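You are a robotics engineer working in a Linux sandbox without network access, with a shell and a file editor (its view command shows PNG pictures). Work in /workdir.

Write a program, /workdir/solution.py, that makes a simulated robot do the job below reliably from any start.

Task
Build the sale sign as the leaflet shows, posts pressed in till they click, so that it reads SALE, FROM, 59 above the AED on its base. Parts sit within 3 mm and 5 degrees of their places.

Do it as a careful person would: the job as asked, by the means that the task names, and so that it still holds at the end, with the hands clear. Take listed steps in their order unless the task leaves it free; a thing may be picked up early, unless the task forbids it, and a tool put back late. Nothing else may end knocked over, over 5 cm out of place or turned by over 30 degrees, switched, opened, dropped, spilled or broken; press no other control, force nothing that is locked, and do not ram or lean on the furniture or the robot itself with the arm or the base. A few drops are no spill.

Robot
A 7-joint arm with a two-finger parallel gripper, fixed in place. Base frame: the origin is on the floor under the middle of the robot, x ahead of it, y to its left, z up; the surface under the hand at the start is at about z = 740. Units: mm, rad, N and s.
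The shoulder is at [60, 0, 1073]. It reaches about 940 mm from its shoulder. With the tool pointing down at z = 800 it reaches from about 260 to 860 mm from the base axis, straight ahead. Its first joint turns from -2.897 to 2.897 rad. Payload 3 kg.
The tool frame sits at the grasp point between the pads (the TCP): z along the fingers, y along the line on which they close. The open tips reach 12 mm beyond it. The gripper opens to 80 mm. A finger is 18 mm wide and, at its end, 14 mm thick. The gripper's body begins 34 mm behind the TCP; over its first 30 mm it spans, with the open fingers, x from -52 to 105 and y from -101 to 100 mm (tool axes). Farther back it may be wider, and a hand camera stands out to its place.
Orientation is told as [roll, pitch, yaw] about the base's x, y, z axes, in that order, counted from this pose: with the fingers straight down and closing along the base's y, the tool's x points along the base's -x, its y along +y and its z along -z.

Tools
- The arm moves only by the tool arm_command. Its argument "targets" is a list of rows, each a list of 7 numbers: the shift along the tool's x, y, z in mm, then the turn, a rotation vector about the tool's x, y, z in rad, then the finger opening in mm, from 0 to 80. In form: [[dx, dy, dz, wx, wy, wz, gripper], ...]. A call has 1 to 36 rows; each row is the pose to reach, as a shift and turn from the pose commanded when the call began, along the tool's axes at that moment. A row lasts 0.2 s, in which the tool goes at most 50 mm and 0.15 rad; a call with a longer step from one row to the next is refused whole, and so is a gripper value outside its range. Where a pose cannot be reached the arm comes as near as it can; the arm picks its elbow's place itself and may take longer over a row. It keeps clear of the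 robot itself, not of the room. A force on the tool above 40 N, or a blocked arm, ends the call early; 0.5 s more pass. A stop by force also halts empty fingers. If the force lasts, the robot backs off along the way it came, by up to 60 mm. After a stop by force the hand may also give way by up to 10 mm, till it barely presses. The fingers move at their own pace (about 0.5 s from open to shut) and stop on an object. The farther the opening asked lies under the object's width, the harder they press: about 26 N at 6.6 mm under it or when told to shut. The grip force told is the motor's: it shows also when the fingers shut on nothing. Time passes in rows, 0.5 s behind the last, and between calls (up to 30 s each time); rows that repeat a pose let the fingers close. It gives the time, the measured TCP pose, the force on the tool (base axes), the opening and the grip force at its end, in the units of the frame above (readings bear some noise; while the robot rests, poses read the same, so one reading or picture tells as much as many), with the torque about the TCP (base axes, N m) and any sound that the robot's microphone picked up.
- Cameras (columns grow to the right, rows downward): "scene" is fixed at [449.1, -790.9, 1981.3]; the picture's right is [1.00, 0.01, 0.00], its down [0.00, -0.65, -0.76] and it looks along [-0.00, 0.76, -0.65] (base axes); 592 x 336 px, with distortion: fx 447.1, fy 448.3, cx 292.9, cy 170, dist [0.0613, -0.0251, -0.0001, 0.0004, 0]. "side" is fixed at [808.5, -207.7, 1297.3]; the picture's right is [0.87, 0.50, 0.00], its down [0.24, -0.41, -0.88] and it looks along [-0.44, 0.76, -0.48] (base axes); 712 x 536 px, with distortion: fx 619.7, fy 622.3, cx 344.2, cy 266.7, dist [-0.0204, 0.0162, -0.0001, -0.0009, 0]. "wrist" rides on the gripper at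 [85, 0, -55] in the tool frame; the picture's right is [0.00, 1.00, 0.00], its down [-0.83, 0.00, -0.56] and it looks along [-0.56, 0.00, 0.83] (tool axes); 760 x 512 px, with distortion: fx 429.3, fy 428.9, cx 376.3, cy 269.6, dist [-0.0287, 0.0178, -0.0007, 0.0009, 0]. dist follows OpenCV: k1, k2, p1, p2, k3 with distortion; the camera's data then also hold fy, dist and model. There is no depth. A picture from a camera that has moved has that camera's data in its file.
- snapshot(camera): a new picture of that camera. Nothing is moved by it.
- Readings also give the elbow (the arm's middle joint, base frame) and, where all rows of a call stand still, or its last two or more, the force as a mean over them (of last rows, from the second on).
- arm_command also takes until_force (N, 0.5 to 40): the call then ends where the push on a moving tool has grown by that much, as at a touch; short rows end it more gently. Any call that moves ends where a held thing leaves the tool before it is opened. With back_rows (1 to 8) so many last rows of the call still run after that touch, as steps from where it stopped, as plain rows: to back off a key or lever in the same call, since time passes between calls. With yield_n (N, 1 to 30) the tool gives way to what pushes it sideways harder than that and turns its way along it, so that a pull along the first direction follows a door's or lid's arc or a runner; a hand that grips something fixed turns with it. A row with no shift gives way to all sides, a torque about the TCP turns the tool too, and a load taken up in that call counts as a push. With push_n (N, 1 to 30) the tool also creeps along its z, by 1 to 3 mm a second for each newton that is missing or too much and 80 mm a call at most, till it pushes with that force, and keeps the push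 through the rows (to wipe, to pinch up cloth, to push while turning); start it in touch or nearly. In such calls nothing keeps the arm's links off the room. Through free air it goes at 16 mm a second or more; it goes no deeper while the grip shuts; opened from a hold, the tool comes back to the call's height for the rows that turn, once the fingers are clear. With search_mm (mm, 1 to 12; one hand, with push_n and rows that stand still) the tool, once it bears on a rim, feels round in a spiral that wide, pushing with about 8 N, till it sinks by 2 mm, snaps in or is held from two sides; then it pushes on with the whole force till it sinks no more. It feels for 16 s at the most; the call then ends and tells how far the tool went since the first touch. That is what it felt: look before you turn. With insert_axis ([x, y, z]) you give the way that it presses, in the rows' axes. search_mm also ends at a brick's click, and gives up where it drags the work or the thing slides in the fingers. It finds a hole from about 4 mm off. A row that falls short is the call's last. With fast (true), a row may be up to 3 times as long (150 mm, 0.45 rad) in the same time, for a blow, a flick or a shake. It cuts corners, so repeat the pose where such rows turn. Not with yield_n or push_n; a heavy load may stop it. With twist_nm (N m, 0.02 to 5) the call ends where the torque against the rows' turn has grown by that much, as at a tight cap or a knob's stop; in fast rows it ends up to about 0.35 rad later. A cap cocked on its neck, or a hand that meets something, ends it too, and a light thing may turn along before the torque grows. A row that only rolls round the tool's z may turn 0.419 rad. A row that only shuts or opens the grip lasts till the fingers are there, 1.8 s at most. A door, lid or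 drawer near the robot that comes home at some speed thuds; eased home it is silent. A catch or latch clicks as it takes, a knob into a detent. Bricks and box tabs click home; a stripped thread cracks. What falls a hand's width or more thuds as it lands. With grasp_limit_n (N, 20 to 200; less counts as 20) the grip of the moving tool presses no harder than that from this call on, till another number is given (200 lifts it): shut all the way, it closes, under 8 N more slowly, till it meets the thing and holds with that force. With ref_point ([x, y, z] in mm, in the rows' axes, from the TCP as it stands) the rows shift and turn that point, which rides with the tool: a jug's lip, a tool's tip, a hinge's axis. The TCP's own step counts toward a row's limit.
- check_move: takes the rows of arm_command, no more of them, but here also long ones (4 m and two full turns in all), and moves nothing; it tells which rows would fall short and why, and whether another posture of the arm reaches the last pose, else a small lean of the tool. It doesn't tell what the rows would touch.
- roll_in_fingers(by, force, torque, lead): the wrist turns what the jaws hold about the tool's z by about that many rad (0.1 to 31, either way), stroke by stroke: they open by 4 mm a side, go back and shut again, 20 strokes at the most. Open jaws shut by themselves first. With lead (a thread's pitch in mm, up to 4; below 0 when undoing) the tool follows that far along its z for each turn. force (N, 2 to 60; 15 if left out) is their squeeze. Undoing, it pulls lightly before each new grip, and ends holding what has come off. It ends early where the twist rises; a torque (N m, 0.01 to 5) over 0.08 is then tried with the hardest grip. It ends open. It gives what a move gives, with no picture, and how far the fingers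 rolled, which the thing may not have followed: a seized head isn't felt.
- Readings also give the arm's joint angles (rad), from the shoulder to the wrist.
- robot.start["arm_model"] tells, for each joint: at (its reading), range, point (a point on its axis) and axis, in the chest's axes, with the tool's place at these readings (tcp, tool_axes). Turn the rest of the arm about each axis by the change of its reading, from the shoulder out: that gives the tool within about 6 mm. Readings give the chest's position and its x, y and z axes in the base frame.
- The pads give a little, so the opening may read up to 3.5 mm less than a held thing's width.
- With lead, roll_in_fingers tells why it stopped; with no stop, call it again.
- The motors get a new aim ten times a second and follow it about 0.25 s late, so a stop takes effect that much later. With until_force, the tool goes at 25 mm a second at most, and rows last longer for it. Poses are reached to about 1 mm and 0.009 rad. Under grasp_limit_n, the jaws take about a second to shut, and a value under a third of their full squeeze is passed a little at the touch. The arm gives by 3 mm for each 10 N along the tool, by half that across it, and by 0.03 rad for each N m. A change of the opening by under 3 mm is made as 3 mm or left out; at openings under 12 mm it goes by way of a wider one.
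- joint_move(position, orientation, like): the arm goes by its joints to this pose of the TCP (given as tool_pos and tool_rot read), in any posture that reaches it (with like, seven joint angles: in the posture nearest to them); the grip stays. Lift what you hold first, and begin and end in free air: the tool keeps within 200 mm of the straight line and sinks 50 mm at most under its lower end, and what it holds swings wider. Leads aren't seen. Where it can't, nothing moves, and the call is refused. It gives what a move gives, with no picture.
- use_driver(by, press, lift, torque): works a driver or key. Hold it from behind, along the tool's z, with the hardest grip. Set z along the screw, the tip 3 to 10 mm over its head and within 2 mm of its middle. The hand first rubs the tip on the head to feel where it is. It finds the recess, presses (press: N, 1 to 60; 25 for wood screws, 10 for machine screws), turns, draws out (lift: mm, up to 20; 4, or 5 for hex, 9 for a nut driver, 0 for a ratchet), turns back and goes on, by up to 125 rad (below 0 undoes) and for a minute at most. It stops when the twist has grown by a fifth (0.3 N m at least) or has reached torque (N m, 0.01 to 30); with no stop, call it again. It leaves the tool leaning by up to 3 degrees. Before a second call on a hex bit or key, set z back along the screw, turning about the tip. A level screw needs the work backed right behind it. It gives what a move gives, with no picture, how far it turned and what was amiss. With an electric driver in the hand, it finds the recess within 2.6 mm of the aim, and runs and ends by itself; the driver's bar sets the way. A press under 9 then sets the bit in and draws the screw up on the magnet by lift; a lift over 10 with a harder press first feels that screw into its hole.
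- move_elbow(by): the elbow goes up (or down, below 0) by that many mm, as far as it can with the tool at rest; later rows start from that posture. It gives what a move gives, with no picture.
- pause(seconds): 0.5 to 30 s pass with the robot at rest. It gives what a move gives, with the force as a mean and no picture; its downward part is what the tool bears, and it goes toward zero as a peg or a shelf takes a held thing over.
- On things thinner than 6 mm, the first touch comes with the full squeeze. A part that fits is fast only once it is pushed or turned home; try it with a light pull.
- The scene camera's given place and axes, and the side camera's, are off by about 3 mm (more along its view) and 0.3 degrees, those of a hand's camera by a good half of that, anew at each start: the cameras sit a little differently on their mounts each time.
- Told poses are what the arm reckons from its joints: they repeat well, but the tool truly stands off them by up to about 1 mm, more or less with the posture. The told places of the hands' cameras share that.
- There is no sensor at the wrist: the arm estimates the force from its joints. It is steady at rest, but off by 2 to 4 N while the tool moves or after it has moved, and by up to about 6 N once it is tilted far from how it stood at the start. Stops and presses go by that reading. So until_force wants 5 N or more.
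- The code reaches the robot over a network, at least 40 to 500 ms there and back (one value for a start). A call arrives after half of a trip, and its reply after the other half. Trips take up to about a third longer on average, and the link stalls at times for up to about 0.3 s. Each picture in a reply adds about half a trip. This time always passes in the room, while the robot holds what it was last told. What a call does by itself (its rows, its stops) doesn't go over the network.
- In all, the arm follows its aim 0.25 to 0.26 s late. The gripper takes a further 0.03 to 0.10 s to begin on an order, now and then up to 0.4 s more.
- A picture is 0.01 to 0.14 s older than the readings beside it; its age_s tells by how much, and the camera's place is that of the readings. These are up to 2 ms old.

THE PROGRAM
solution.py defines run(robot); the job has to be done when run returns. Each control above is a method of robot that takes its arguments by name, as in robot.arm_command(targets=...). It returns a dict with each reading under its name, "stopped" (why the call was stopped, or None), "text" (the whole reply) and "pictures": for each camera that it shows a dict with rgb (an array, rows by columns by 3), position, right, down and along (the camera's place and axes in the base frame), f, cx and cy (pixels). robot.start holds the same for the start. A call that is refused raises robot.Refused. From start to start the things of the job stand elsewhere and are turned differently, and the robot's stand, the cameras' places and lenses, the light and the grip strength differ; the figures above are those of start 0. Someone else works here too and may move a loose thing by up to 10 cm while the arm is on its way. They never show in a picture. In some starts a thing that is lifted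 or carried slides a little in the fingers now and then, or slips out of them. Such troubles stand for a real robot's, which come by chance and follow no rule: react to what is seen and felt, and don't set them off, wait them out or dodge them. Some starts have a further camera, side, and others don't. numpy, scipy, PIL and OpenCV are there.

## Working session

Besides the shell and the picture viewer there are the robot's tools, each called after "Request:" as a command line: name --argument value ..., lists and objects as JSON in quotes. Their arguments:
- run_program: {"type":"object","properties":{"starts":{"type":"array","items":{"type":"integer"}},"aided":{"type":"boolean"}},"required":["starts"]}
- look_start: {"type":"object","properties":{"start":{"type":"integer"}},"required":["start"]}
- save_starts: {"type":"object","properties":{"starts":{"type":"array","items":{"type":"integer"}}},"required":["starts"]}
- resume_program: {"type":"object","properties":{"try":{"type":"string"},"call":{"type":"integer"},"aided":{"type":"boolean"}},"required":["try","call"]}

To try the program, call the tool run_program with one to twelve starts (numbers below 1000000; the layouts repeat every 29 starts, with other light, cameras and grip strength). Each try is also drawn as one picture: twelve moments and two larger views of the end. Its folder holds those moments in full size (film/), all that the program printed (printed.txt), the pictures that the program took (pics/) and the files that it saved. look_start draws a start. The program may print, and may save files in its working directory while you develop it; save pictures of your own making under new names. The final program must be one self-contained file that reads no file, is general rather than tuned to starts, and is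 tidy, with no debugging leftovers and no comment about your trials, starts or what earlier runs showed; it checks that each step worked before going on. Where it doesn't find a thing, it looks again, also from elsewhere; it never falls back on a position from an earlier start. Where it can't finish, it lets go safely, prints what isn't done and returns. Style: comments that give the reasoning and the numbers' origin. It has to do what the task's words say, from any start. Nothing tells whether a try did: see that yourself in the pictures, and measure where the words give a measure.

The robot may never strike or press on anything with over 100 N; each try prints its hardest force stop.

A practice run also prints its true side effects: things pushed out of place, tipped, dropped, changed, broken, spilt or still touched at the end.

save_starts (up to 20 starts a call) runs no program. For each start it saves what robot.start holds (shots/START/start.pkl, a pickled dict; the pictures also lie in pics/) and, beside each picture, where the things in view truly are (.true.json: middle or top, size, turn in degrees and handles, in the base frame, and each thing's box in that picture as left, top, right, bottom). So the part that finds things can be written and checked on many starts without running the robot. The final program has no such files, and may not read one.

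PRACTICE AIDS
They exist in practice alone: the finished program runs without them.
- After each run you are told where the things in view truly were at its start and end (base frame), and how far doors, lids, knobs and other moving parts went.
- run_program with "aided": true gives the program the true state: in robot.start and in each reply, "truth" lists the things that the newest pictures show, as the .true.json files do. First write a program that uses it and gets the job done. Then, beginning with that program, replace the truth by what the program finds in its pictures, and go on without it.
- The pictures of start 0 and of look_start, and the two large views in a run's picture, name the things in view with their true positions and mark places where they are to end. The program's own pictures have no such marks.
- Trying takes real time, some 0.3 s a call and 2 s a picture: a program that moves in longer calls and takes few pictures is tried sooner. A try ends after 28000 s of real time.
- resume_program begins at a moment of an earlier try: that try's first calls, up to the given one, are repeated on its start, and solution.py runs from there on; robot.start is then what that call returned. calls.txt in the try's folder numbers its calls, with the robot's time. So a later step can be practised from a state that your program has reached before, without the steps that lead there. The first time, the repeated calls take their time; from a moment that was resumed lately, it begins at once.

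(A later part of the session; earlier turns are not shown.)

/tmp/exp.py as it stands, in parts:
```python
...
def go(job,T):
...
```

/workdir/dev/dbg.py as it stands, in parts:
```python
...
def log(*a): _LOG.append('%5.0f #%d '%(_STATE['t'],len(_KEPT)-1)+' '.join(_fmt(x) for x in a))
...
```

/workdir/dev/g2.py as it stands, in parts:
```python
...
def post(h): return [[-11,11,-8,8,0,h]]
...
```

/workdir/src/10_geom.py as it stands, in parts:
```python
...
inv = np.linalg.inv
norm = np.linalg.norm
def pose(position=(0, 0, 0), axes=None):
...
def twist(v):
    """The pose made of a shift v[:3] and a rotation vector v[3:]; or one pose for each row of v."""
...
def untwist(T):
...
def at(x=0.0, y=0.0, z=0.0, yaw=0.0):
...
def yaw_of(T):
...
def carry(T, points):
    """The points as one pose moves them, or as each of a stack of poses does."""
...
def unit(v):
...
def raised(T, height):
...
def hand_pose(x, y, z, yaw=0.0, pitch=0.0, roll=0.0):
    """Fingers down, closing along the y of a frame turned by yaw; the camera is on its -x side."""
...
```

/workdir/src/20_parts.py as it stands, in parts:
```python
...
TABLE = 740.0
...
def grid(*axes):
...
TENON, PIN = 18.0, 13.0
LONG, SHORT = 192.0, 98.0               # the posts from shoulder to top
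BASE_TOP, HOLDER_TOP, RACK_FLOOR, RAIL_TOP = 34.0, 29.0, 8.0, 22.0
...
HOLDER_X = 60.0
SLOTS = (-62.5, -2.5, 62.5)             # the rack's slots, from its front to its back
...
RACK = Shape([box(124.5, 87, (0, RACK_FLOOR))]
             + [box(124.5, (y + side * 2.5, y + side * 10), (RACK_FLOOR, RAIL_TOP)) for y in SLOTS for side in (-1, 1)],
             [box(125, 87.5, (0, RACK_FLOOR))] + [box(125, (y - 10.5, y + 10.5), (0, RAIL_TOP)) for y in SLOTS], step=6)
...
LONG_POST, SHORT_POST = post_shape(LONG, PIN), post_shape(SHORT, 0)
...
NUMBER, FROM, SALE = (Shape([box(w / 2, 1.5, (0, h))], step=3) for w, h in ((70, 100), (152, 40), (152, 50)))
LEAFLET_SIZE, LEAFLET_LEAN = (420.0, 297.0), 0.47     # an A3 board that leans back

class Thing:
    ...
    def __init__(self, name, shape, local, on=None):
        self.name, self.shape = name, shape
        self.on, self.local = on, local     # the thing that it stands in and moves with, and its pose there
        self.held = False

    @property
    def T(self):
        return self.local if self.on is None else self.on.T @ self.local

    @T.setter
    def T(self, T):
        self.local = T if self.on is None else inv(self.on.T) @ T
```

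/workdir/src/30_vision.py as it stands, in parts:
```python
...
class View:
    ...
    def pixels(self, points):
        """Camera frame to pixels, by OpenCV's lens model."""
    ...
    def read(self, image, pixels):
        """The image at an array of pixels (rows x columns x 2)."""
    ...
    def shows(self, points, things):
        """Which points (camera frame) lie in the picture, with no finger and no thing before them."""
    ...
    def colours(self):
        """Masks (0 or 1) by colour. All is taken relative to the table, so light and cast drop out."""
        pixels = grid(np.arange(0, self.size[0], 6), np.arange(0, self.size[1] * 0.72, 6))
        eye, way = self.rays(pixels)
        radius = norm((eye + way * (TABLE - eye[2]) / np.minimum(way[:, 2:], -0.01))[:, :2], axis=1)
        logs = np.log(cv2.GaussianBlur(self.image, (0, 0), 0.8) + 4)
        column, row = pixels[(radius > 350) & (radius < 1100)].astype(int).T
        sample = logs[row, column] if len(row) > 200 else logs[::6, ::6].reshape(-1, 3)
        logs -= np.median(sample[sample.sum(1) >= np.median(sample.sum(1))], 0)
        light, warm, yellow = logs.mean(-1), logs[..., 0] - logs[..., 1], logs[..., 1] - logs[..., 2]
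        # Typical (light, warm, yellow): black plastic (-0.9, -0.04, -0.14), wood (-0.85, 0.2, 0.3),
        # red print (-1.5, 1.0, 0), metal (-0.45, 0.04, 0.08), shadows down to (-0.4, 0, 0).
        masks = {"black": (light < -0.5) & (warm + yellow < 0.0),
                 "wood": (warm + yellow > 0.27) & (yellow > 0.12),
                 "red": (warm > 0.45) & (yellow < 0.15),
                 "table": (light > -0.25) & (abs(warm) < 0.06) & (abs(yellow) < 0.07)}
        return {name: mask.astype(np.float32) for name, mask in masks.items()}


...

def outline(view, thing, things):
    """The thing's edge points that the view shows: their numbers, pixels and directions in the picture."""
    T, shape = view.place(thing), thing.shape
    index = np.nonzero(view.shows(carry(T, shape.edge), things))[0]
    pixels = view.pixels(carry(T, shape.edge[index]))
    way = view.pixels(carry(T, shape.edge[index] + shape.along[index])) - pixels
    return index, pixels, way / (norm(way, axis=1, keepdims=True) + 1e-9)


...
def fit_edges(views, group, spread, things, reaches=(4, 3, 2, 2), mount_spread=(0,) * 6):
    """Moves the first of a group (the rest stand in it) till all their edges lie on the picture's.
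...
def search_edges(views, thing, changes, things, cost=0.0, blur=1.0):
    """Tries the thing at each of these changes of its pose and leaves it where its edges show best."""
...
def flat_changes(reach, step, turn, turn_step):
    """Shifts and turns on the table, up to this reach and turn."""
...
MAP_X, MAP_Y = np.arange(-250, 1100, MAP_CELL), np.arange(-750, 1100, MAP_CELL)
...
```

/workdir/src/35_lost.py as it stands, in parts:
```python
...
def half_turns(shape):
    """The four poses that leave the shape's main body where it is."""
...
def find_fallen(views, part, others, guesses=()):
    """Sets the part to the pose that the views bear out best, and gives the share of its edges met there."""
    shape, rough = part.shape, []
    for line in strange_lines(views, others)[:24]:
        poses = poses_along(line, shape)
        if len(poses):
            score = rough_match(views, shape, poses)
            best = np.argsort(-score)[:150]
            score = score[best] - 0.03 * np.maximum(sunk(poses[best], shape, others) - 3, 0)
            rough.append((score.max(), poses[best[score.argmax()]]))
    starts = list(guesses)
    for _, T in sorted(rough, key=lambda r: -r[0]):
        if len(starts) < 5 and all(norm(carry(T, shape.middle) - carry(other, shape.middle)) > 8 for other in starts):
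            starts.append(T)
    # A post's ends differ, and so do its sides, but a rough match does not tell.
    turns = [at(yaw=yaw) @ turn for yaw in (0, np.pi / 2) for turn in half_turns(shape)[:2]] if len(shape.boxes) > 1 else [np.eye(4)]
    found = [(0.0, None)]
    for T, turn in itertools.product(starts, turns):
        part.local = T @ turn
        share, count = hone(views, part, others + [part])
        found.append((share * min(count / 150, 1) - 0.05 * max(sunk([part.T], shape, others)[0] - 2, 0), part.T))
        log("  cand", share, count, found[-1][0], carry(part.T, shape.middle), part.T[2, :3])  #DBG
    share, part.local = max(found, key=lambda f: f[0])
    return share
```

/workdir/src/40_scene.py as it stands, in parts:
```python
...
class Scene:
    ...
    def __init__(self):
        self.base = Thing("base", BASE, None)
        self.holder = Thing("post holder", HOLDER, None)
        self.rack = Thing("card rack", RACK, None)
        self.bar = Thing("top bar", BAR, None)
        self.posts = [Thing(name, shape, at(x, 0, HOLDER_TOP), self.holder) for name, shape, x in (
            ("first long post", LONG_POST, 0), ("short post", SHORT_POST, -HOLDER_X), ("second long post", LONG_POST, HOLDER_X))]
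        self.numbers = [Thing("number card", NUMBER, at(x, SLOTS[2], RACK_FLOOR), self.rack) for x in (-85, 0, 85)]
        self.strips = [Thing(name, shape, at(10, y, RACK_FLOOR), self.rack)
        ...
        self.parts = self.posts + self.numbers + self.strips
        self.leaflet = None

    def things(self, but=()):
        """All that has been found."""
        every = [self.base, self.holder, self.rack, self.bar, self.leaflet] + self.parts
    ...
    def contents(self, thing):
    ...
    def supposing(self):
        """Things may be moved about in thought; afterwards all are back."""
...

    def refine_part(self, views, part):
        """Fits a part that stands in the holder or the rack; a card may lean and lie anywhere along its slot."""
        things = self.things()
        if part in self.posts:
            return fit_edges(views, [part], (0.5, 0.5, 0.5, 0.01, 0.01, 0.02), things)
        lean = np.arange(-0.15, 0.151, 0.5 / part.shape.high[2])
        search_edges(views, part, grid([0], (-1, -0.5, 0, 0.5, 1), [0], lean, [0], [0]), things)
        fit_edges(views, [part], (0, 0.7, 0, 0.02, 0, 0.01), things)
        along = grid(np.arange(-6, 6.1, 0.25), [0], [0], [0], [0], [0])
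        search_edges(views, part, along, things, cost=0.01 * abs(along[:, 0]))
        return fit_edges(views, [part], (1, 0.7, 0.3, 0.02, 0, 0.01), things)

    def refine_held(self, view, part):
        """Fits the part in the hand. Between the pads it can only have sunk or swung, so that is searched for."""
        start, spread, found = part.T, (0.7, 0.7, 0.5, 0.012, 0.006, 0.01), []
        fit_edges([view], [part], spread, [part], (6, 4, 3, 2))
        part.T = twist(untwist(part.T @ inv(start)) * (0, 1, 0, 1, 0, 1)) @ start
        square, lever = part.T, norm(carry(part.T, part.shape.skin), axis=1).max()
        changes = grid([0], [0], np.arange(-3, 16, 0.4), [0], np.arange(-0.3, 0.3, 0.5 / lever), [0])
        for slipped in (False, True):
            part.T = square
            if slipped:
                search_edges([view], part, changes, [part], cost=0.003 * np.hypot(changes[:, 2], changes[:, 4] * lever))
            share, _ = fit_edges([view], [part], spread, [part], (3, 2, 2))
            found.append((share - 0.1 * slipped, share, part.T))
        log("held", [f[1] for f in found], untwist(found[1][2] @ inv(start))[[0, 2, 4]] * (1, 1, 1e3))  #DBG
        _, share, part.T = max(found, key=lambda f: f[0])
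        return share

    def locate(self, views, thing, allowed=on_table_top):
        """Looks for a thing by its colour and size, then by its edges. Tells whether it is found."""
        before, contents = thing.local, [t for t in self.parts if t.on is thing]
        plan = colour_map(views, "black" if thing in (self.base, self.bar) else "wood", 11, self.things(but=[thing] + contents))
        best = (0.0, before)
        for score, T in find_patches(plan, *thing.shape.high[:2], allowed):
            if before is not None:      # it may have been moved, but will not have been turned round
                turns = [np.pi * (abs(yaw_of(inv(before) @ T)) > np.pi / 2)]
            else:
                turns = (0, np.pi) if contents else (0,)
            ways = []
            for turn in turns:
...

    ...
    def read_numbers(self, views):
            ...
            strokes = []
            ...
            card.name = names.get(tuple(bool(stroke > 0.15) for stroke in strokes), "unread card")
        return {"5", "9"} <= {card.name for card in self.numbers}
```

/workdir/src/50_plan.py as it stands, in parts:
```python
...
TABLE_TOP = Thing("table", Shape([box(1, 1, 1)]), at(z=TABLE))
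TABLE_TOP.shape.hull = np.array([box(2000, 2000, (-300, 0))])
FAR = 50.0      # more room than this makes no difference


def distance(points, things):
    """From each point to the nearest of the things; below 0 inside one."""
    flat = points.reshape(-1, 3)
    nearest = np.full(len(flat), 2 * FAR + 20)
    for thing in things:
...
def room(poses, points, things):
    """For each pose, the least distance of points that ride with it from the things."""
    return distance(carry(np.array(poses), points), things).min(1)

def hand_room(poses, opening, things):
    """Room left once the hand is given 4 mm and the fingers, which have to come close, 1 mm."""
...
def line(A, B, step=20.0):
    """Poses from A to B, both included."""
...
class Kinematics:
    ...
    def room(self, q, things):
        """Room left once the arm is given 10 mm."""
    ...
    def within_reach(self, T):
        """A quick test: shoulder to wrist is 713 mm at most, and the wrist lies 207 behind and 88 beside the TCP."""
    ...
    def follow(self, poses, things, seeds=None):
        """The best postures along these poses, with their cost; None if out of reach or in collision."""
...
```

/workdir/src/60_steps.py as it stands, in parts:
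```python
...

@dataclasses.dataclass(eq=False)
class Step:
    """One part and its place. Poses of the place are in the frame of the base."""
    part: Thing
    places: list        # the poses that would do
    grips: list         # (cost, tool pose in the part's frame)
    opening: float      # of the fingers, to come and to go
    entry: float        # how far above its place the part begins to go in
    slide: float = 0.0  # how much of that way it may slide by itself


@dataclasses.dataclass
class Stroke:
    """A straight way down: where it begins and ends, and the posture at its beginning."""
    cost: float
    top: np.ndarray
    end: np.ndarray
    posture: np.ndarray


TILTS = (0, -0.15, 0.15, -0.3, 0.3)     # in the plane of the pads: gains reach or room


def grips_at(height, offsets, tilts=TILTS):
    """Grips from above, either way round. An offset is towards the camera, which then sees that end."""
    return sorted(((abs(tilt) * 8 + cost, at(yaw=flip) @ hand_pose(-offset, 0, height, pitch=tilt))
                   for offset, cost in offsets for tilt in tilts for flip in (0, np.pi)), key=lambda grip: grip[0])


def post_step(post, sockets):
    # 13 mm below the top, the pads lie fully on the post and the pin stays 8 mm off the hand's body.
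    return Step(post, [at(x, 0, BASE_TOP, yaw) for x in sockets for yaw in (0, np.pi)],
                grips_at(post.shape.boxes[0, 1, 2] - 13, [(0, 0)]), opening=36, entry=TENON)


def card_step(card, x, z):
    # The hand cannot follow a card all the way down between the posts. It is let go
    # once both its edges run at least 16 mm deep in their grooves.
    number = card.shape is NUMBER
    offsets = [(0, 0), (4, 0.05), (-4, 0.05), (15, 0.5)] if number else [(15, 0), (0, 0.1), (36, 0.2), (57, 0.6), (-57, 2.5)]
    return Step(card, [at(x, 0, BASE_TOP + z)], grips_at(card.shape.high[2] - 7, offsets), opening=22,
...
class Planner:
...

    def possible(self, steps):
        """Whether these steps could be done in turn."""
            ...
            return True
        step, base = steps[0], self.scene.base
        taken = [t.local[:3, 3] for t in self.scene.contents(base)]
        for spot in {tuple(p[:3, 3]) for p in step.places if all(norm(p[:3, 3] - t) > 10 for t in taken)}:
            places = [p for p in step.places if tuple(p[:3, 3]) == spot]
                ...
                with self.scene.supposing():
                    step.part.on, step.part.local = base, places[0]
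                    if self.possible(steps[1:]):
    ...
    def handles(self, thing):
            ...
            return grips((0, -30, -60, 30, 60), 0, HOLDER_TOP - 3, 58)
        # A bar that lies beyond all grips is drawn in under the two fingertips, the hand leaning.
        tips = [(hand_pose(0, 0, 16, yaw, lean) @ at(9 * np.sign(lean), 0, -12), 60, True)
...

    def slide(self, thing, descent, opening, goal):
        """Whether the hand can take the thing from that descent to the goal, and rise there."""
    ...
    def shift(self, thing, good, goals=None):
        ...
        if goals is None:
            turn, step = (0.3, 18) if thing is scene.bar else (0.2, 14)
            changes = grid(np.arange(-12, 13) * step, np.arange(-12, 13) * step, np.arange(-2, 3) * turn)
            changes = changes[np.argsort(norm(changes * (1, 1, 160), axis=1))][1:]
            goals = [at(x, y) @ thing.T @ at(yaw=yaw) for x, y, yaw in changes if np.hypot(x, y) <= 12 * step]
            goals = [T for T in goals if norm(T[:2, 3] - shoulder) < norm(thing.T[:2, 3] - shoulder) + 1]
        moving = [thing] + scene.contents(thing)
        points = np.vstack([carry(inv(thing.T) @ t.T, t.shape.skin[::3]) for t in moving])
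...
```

View /workdir/v/sheet.png

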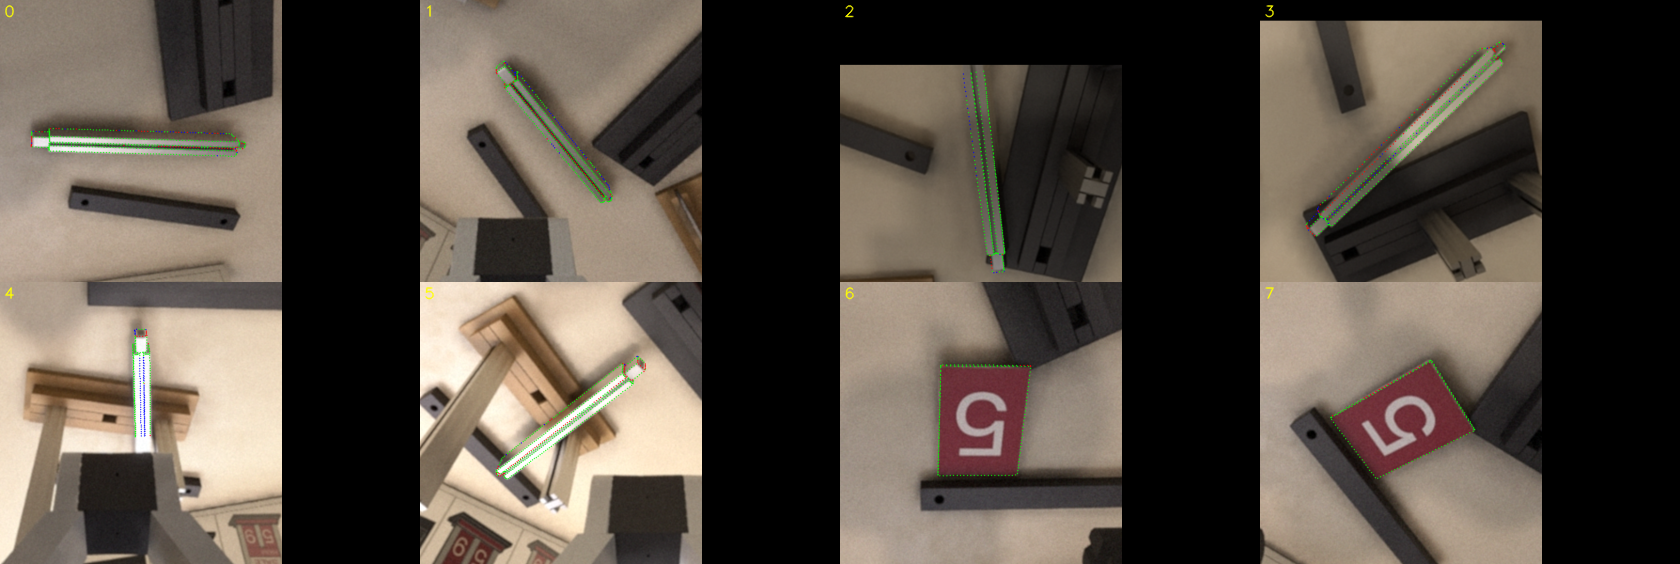

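```bash
cd /workdir && cp -r src src_v13 && python - <<'E'
s=open('src/20_parts.py').read()
s=s.replace('''        self.held = False

    @property''','''        self.held = False
        self.lost = False       # it has moved by itself: T is only where it was last
        self.print = None       # of a card: how its front looks
        self.read = True        # of a card: whether that print was seen since it fell, so that its top is known

    @property''')
s=s.replace('''LEAFLET_SIZE,''','''POSTS, CARDS = (LONG_POST, SHORT_POST), (NUMBER, FROM, SALE)
LEAFLET_SIZE,''')
s+='''    def corners(self, T=None):
        return carry(self.T if T is None else T, grid(*self.shape.hull[0].T))

    def off(self, T):
        """How far its farthest corner is from where it would be at the pose T."""
        return norm(self.corners() - self.corners(T), axis=1).max()

    def lying(self, rank=0):
        """A frame in its middle, with z along its most (or second most) upright axis and x along the
        longer of the other two; and its half sizes in that frame."""
        size, axes = self.shape.size, np.eye(3)
        k = np.argsort(-abs(self.T[2, :3]))[rank]
        x, z = axes[(size * (1 - axes[k])).argmax()], axes[k] * np.sign(self.T[2, k])
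        frame = pose(self.shape.middle, np.array([x, np.cross(z, x), z]).T)
        return frame, size @ abs(frame[:3, :3]) / 2


'''
s=s.replace('''inv(self.on.T) @ T


    def corners''','''inv(self.on.T) @ T

    def corners''')
open('src/20_parts.py','w').write(s)

s=open('src/30_vision.py').read()
s=s.replace('''                 "table": (light > -0.25) & (abs(warm) < 0.06) & (abs(yellow) < 0.07)}''','''                 "warmth": warm}''')
s=s.replace('"""Masks (0 or 1) by colour.','"""Masks (0 or 1) by colour, and how warm each pixel is.')
s=s.replace('''def outline(view''','''def print_of(views, card, things):
    """How warm the card's front is every 2 mm; NaN where no view shows it at a fair angle."""
    width, _, height = card.shape.size
    points = grid(np.arange(7 - width / 2, width / 2 - 6, 2), [-1.6], np.arange(4, height - 3, 2))
    total, count = np.zeros((2, len(points)))
    for view in views:
        T = view.place(card)
        p = carry(T, points)
        seen = view.shows(p, things) & (unit(p) @ T[:3, 1] > 0.3)
        total += seen * view.read(view.colours["warmth"], view.pixels(p)[None])[0]
        count += seen
    return np.where(count > 0, total / np.maximum(count, 1), np.nan)


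def print_match(views, card, things):
    """How well the card's front, at its supposed pose, agrees with its known print: 1 is perfect, 0 not at all."""
    seen = print_of(views, card, things)
    both = np.isfinite(seen + card.print)
    if both.sum() < 150 or seen[both].std() < 0.06:      # a plain back varies less than that, a print by 0.3
        return 0.0
    return float(np.corrcoef(seen[both], card.print[both])[0, 1])


def outline(view''')
open('src/30_vision.py','w').write(s)

s=open('src/35_lost.py').read()
s=s.replace('''for turn in half_turns(shape)[:2]] if len(shape.boxes) > 1 else [np.eye(4)]''','''for turn in half_turns(shape)[:2]] if shape in POSTS else [np.eye(4)]''')
open('src/35_lost.py','w').write(s)

s=open('src/40_scene.py').read()
old=s[s.index("    def refine_part("):s.index("    def locate(")]
new='''    def refine_part(self, views, part):
        """Fits a part that is about to be taken; gives the share of its edges that were met."""
        things = self.things()
        if part.on is self.holder:
            spread = (0.5, 0.5, 0.5, 0.01, 0.01, 0.02)
        elif part.on is self.rack:      # a card may lean, and stand anywhere along its slot
            lean = np.arange(-0.15, 0.151, 0.5 / part.shape.high[2])
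            search_edges(views, part, grid([0], (-1, -0.5, 0, 0.5, 1), [0], lean, [0], [0]), things)
            fit_edges(views, [part], (0, 0.7, 0, 0.02, 0, 0.01), things)
            along = grid(np.arange(-6, 6.1, 0.25), [0], [0], [0], [0], [0])
            search_edges(views, part, along, things, cost=0.01 * abs(along[:, 0]))
            spread = (1, 0.7, 0.3, 0.02, 0, 0.01)
        else:       # one picture does not tell heights well, so only where it lies on the table is fitted
            frame = part.lying()[0]
            changes = flat_changes(3, 0.5, 0.02, 0.005)
            search_edges(views, part, frame @ twist(changes) @ inv(frame), things, cost=0.01 * norm(changes, axis=1))
            upright = abs(frame[:3, 2]).round()
            spread = np.r_[1 - upright, 0.01 * upright]
        return fit_edges(views, [part], spread, things, (4, 3, 2))[0]

    def refine_held(self, view, part):
        """Fits the part in the hand. Between the pads it can only have sunk or swung, so that is searched for."""
        start, spread, found = part.T, (0.7, 0.7, 0.5, 0.012, 0.006, 0.01), []
        fit_edges([view], [part], spread, [part], (6, 4, 3, 2))
        part.T = twist(untwist(part.T @ inv(start)) * (0, 1, 0, 1, 0, 1)) @ start
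        square, lever = part.T, norm(part.corners(), axis=1).max()
        sinks, swings = grid(np.arange(-3, 28, 0.4), np.arange(-0.3, 0.3, 0.5 / lever)).T
        changes = np.c_[np.outer(sinks, unit(-view.hand[2, :3] * (1, 0, 1))), np.outer(swings, (0, 1, 0))]
        for slipped in (False, True):
            part.T = square
            if slipped:
                search_edges([view], part, changes, [part], cost=0.003 * np.hypot(sinks, swings * lever))
            share, _ = fit_edges([view], [part], spread, [part], (3, 2, 2))
            found.append((share - 0.1 * slipped, share, part.T))
        log("held", [f[1] for f in found], untwist(found[1][2] @ inv(start))[[0, 2, 4]] * (1, 1, 1e3))  #DBG
        _, share, part.T = max(found, key=lambda f: f[0])
        return share

    def lay_flat(self, views, part):
        """A part that seems to lie flat on the table does so exactly."""
        frame, half = part.lying()
        T = part.T @ frame
        flat = at(*T[:2, 3], TABLE + half[2], yaw_of(T)) @ inv(frame)
        if part.off(flat) < 3.5:
            part.T = flat
            self.refine_part(views, part)

    def orient(self, views, card):
        """Tells the card's front and top from its print. Where none shows, the side that was seen is its back."""
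        things, matches = self.things(), []
        poses = card.T @ half_turns(card.shape)
        for card.T in poses:
            matches.append(print_match(views, card, things))
        card.read = max(matches) > 0.5
        log("orient", matches)  #DBG
        if card.read:
            card.T = poses[np.argmax(matches)]
        else:
            eye = np.mean([view.told[:3, 3] for view in views], 0)
            card.T = max(poses, key=lambda T: np.sign(carry(inv(T), eye)[1]) + T[2, 2] / 2)

    def seat(self, part):
        """Notes if a loose part stands upright in the holder or the rack."""
        carrier = self.holder if part.shape in POSTS else self.rack
        T = part.T
        local = inv(carrier.T) @ T
        if part.shape in POSTS:
            inside = min(norm(local[:3, 3] - (x, 0, HOLDER_TOP)) for x in (-HOLDER_X, 0, HOLDER_X)) < 4
        else:
            inside = abs(local[0, 3]) < RACK.high[0] and min(norm(local[1:3, 3] - (y, RACK_FLOOR)) for y in SLOTS) < 4
        if inside and local[2, 2] > 0.98 and part is not self.bar:
            part.on, part.local = carrier, local

'''
s=s.replace(old,new)
s=s.replace('''        return {"5", "9"} <= {card.name for card in self.numbers}''','''        for card in self.strips:
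            self.refine_part(views, card)
        for card in self.numbers + self.strips:
            card.print = print_of(views, card, self.things())
        log("prints", [(np.isfinite(c.print).mean(), np.nanstd(c.print)) for c in self.numbers + self.strips])  #DBG
        return {"5", "9"} <= {card.name for card in self.numbers} and all(np.isfinite(c.print).mean() > 0.3 for c in self.strips)''')
s=s.replace('''        self.leaflet = None

''','''        self.leaflet = None
        self.table = None       # a polygon that surely lies on the table top

''',1)
open('src/40_scene.py','w').write(s)

s=open('src/60_steps.py').read()
a=s.index("@dataclasses.dataclass(eq=False)"); b=s.index("    def possible(self")
new='''@dataclasses.dataclass(eq=False)
class Step:
    """One part and where it is to go."""
    part: Thing
    carrier: Thing      # what it goes into or onto
    places: list        # the poses on the carrier that would do
    grips: list         # (cost, tool pose in the part's frame), the cheapest first
    entry: float = 0.0  # how far above its place the part begins to go in
    slide: float = 0.0  # how much of that way it may slide by itself
    gap: float = 20.0   # how much wider than the part the fingers open, to come and to go

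    def span(self, grip):
        return abs(grip[:3, 1]).round() @ self.part.shape.size

    def opening(self, grip):
        return min(self.span(grip) + self.gap, 80.0)


@dataclasses.dataclass
class Stroke:
    """A straight way down: where it begins and ends, and the posture at its beginning."""
    cost: float
    top: np.ndarray
    end: np.ndarray
    posture: np.ndarray


@dataclasses.dataclass
class Transfer:
    """One way to do a step."""
    cost: float
    step: Step
    grip: np.ndarray
    descent: Stroke
    place: np.ndarray


TILTS = (0, -0.15, 0.15, -0.3, 0.3)     # in the plane of the pads: gains reach or room


def by_cost(grips):
    return sorted(grips, key=lambda grip: grip[0])


def grips_at(height, offsets):
    """Grips from above, either way round. An offset is towards the camera, which then sees that end."""
    return by_cost((abs(tilt) * 8 + cost, at(yaw=flip) @ hand_pose(-offset, 0, height, pitch=tilt))
                   for offset, cost in offsets for tilt in TILTS for flip in (0, np.pi))


def any_grips(part):
    """Grips from above on a part that lies any way. With the hand leaning by 45 degrees one way at
    the taking and the other way at the putting, a part gets a quarter turn."""
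    grips = []
    for rank in (0, 1):
        frame, half = part.lying(rank)
        if (part.T @ frame)[2, 2] < 0.5 or half[1] > 36:
            continue
        # The fingers' lowest corner goes this far below the part's top: nearly to the table, or
        # less where something is in the way, or beyond a flat card that has room under it.
        flat = half[2] < 3
        depths = (12, 1.8) if flat else (min(2 * half[2] - 3, 27), min(2 * half[2] - 7, 19))
        places = np.linspace(11 - half[0], half[0] - 11, 3 + 2 * int(half[0] / 35))
        for x, tilt, flip, (i, depth) in itertools.product(
                places, (0, -0.4, 0.4, -0.8, 0.8), (0, np.pi), enumerate(depths)):
            height = half[2] - depth + 12 * np.cos(tilt) + 9 * abs(np.sin(tilt))
            cost = rank + 0.4 * i + abs(tilt) * (1.5 if flat else 0.3) + abs(x) / 300
            grips.append((cost, frame @ hand_pose(x, 0, height, flip, tilt)))
    return by_cost(grips)


def post_step(post, base, sockets):
    # 13 mm below the top, the pads lie fully on the post and the pin stays 8 mm off the hand's body.
    return Step(post, base, [at(x, 0, BASE_TOP, yaw) for x in sockets for yaw in (0, np.pi)],
                grips_at(post.shape.size[2] - 13, [(0, 0)]), entry=TENON)


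def card_step(card, base, x, z):
    # The hand cannot follow a card all the way down between the posts. It is let go
    # once both its edges run at least 16 mm deep in their grooves.
    number = card.shape is NUMBER
    offsets = [(0, 0), (4, 0.05), (-4, 0.05), (15, 0.5)] if number else [(15, 0), (0, 0.1), (36, 0.2), (57, 0.6), (-57, 2.5)]
    return Step(card, base, [at(x, 0, BASE_TOP + z)], grips_at(card.shape.size[2] - 7, offsets),
                entry=LONG - z, slide=(SHORT if number else LONG - z) - 16)


def bar_step(bar, base):
    # The tips stay 3 mm above the table.
    return Step(bar, base, [at(0, 0, BASE_TOP + LONG, yaw) for yaw in (0, np.pi)],
                grips_at(15, [(28, 0), (50, 0.6), (-30, 2.5), (70, 3)]), entry=PIN)


class Planner:
    def __init__(self, kinematics, scene):
        self.kinematics, self.scene = kinematics, scene
        self.spurned = []       # poses of the tool from which a loose part could not be taken

    def stroke(self, top, end, opening, things):
        if not (self.kinematics.within_reach(top) and self.kinematics.within_reach(end)) or hand_room([end], opening, things)[0] < 0:
            return None
        poses = line(top, end, 25)
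        free = hand_room(poses, opening, things).min()
        found = free >= 0 and self.kinematics.follow(poses, things)
        return Stroke(found[0] + 0.1 * max(5 - free, 0), top, end, found[1][0]) if found else None

    def descent(self, thing, grip, opening, short=0):
        """Down to a grip (or so far short of it), from where the tips are 15 mm above all that stands beside it."""
        end = raised(thing.T @ grip, short)
        if end[2, 2] > -0.4 or any(norm(untwist(inv(T) @ end) * (1, 1, 1, 30, 30, 30)) < 6 for T in self.spurned):
            return None
        neighbours = self.scene.contents(thing.on or thing) + [thing]
        height = max(carry(t.T, t.shape.skin)[:, 2].max() for t in neighbours) + 27
        return self.stroke(raised(end, max(height - end[2, 3], 40)), end, opening, self.scene.things())

    def insertion(self, step, place, grip):
        """From 15 mm above the entry down to where the part is let go."""
        home, things = step.carrier.T @ place @ grip, self.scene.things(but=[step.part])
        top, opening = raised(home, step.entry + 15), step.opening(grip)
        if home[2, 2] > 0.1 or not self.kinematics.within_reach(top):
            return None
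        slides = np.arange(0, step.slide + 1, 4.0)[::-1]
        free = np.minimum.accumulate(hand_room([raised(home, s) for s in slides], opening, things))
        if free[0] < 0:
            return None
        slide = slides[free >= min(free[0], 2)].min()
        stroke = self.stroke(top, raised(home, slide), opening, things)
        if stroke:
            stroke.cost += slide / 60
        return stroke

    def transfer(self, step, thorough=True):
        """The best way to do a step (unless thorough, the first), or None."""
        best = None
        for cost, grip in step.grips:
            if best and (cost > best.cost - 0.3 or not thorough):
                break
            descent = self.descent(step.part, grip, step.opening(grip))
            for place in step.places if descent else ():
                insertion = self.insertion(step, place, grip)
                if insertion and (not best or cost + descent.cost + insertion.cost < best.cost):
                    best = Transfer(cost + descent.cost + insertion.cost, step, grip, descent, place)
                    if not thorough:
                        break
        return best

    def free_places(self, step):
        """Leaves out the sockets that are taken."""
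        taken = [t.local[:3, 3] for t in self.scene.contents(step.carrier) if t is not step.part]
        return [place for place in step.places if all(norm(place[:3, 3] - spot) > 10 for spot in taken)]

    # ---- bringing a fallen part back into play

    def rack_places(self, card, turns):
        """Where the card could stand in the rack, turned so in its own plane; its middle 15 mm inside the rack's ends."""
        others = self.scene.things(but=[card, self.scene.rack])
        places = [at(x, y, RACK_FLOOR + card.shape.size[2 if turn == 0 else 0] / 2, yaw)
                  @ twist([0, 0, 0, 0, turn, 0]) @ at(*-card.shape.middle)
                  for x in np.linspace(-108, 108, 11) for y in SLOTS for yaw in (0, np.pi) for turn in turns]
        return [place for place, free in zip(places, room(self.scene.rack.T @ places, card.shape.skin, others)) if free > 4]

    def table_places(self, part):
        """The roomiest spots to lay the part down, with the side up that is up now."""
        frame, half = part.lying()
        lie = at(z=half[2]) @ inv(frame)
        if part is self.scene.bar and half[2] > half[1]:
            # On its narrow side the bar cannot be rolled in a grip, as a finger would end up under it.
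            # It is let go low down, rolled beyond the 36 degrees at which it tips over.
            lie = at(z=45) @ twist([0, 0, 0, 0.75, 0, 0]) @ inv(frame)
        others = self.scene.things(but=[part])
        spots = np.array([p for p in grid(MAP_X[::6], MAP_Y[::6], [TABLE + 10]) if cv2.pointPolygonTest(self.scene.table, p[:2], False) > 0])
        far = norm(spots[:, :2] - self.kinematics.shoulder[:2], axis=1)
        merit = distance(spots, others, 150) - 0.5 * np.maximum(far - 650, 0)
        places = []
        for _ in range(4):
            x, y, _ = spots[merit.argmax()]
            places += [at(x, y, 0, yaw) @ lie for yaw in np.arange(8) * np.pi / 4]
            merit[norm(spots[:, :2] - (x, y), axis=1) < 70] = -np.inf
        return [place for place, free in zip(places, room(TABLE_TOP.T @ places, part.shape.skin, others)) if free > 12]

    def stages(self, step):
        """The steps that a part may take from where it lies: the nearer to its goal, the earlier."""
        part, scene = step.part, self.scene
        anyhow = Step(part, TABLE_TOP, [], any_grips(part), gap=13)
        if part.read:
            yield step
        if part.shape in POSTS:
            yield dataclasses.replace(step, grips=anyhow.grips, gap=anyhow.gap)
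            sockets = post_step(part, scene.holder, ())
            sockets.places = [at(x, 0, HOLDER_TOP, yaw) for x in (0, -HOLDER_X, HOLDER_X) for yaw in (0, np.pi)]
            yield dataclasses.replace(anyhow, carrier=scene.holder, places=self.free_places(sockets), entry=TENON)
        for turns in ((0,), (-np.pi / 2, np.pi / 2)) if part.shape in CARDS else ():
            yield dataclasses.replace(anyhow, carrier=scene.rack, places=self.rack_places(part, turns), entry=RAIL_TOP - RACK_FLOOR)
        yield dataclasses.replace(anyhow, places=self.table_places(part))

    def detour(self, step):
        """The next transfer for a part that is not as it came. It is best if a further one will be possible after it."""
        part, fallback = step.part, None
        for number, stage in enumerate(self.stages(step)):
            for _ in range(6):
                transfer = self.transfer(stage, thorough=len(stage.places) < 8)
                if transfer is None:
                    break
                if stage.carrier is step.carrier:
                    return transfer
                with self.scene.supposing():
                    part.on, part.local = None, stage.carrier.T @ transfer.place
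                    nearer = [step] * (not part.read) + list(itertools.islice(self.stages(step), number))
                    if any(self.transfer(other, thorough=False) for other in nearer):
                        return transfer
                fallback = fallback or transfer
                stage.places = [place for place in stage.places if norm(place - transfer.place) > 25 * (stage.carrier is self.scene.rack)]
        return fallback

    # ---- sliding things within reach

'''
s=s[:a]+new+s[b:]
s=s.replace('''        step, base = steps[0], self.scene.base
        taken = [t.local[:3, 3] for t in self.scene.contents(base)]
        for spot in {tuple(p[:3, 3]) for p in step.places if all(norm(p[:3, 3] - t) > 10 for t in taken)}:''','''        step = steps[0]
        for spot in {tuple(place[:3, 3]) for place in self.free_places(step)}:''')
s=s.replace("step.part.on, step.part.local = base, places[0]","step.part.on, step.part.local = step.carrier, places[0]")
old=s[s.index("        # A bar that lies beyond"):s.index("    def slide(self")]
new='''        # A part that lies beyond all grips is drawn along under the two fingertips, the hand leaning.
        frame, half = thing.lying()
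        tips = [(frame @ hand_pose(x, 0, half[2], yaw, lean) @ at(9 * np.sign(lean), 0, -12), opening, True)
                for x, opening in ((0, min(60, half[0])), (-half[0] / 2, 0), (half[0] / 2, 0))
                for lean in (0.25, -0.25, 0.4, -0.4, 0.55, -0.55, 0.7) for yaw in (-np.pi / 2, np.pi / 2)]
        return (grips((0, -40, 40, -75, 75), 0, 15, 44) if thing is scene.bar else []) + tips

'''
s=s.replace(old,new)
s=s.replace("turn, step = (0.3, 18) if thing is scene.bar else (0.2, 14)","turn, step = (0.2, 14) if thing in (scene.base, scene.holder, scene.rack) else (0.3, 18)")
s=s.replace('''            goals = [at(x, y) @ thing.T @ at(yaw=yaw) for x, y, yaw in changes if np.hypot(x, y) <= 12 * step]
            goals = [T for T in goals if norm(T[:2, 3] - shoulder) < norm(thing.T[:2, 3] - shoulder) + 1]
''','''            middle = carry(thing.T, thing.shape.middle)[:2]
            goals = [at(*middle + (x, y), 0, yaw) @ at(*-middle) @ thing.T for x, y, yaw in changes
                     if np.hypot(x, y) <= 12 * step and norm(middle + (x, y) - shoulder) < max(norm(middle - shoulder) + 1, 650)]
''')
open('src/60_steps.py','w').write(s)

s=open('src/50_plan.py').read()
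s=s.replace('''FAR = 50.0      # more room than this makes no difference
''','')
s=s.replace('''def distance(points, things):
    """From each point to the nearest of the things; below 0 inside one."""''','''def distance(points, things, most=120.0):
    """From each point to the nearest of the things, up to a limit; below 0 inside one."""''').replace("np.full(len(flat), 2 * FAR + 20)","np.full(len(flat), float(most))")
s=s.replace("return distance(carry(np.array(poses), points), things).min(1)","return distance(carry(np.array(poses), points), things, 30).min(1)")
open('src/50_plan.py','w').write(s)
E
grep -n "FAR" src/*.py
```

```text
(no output)
```

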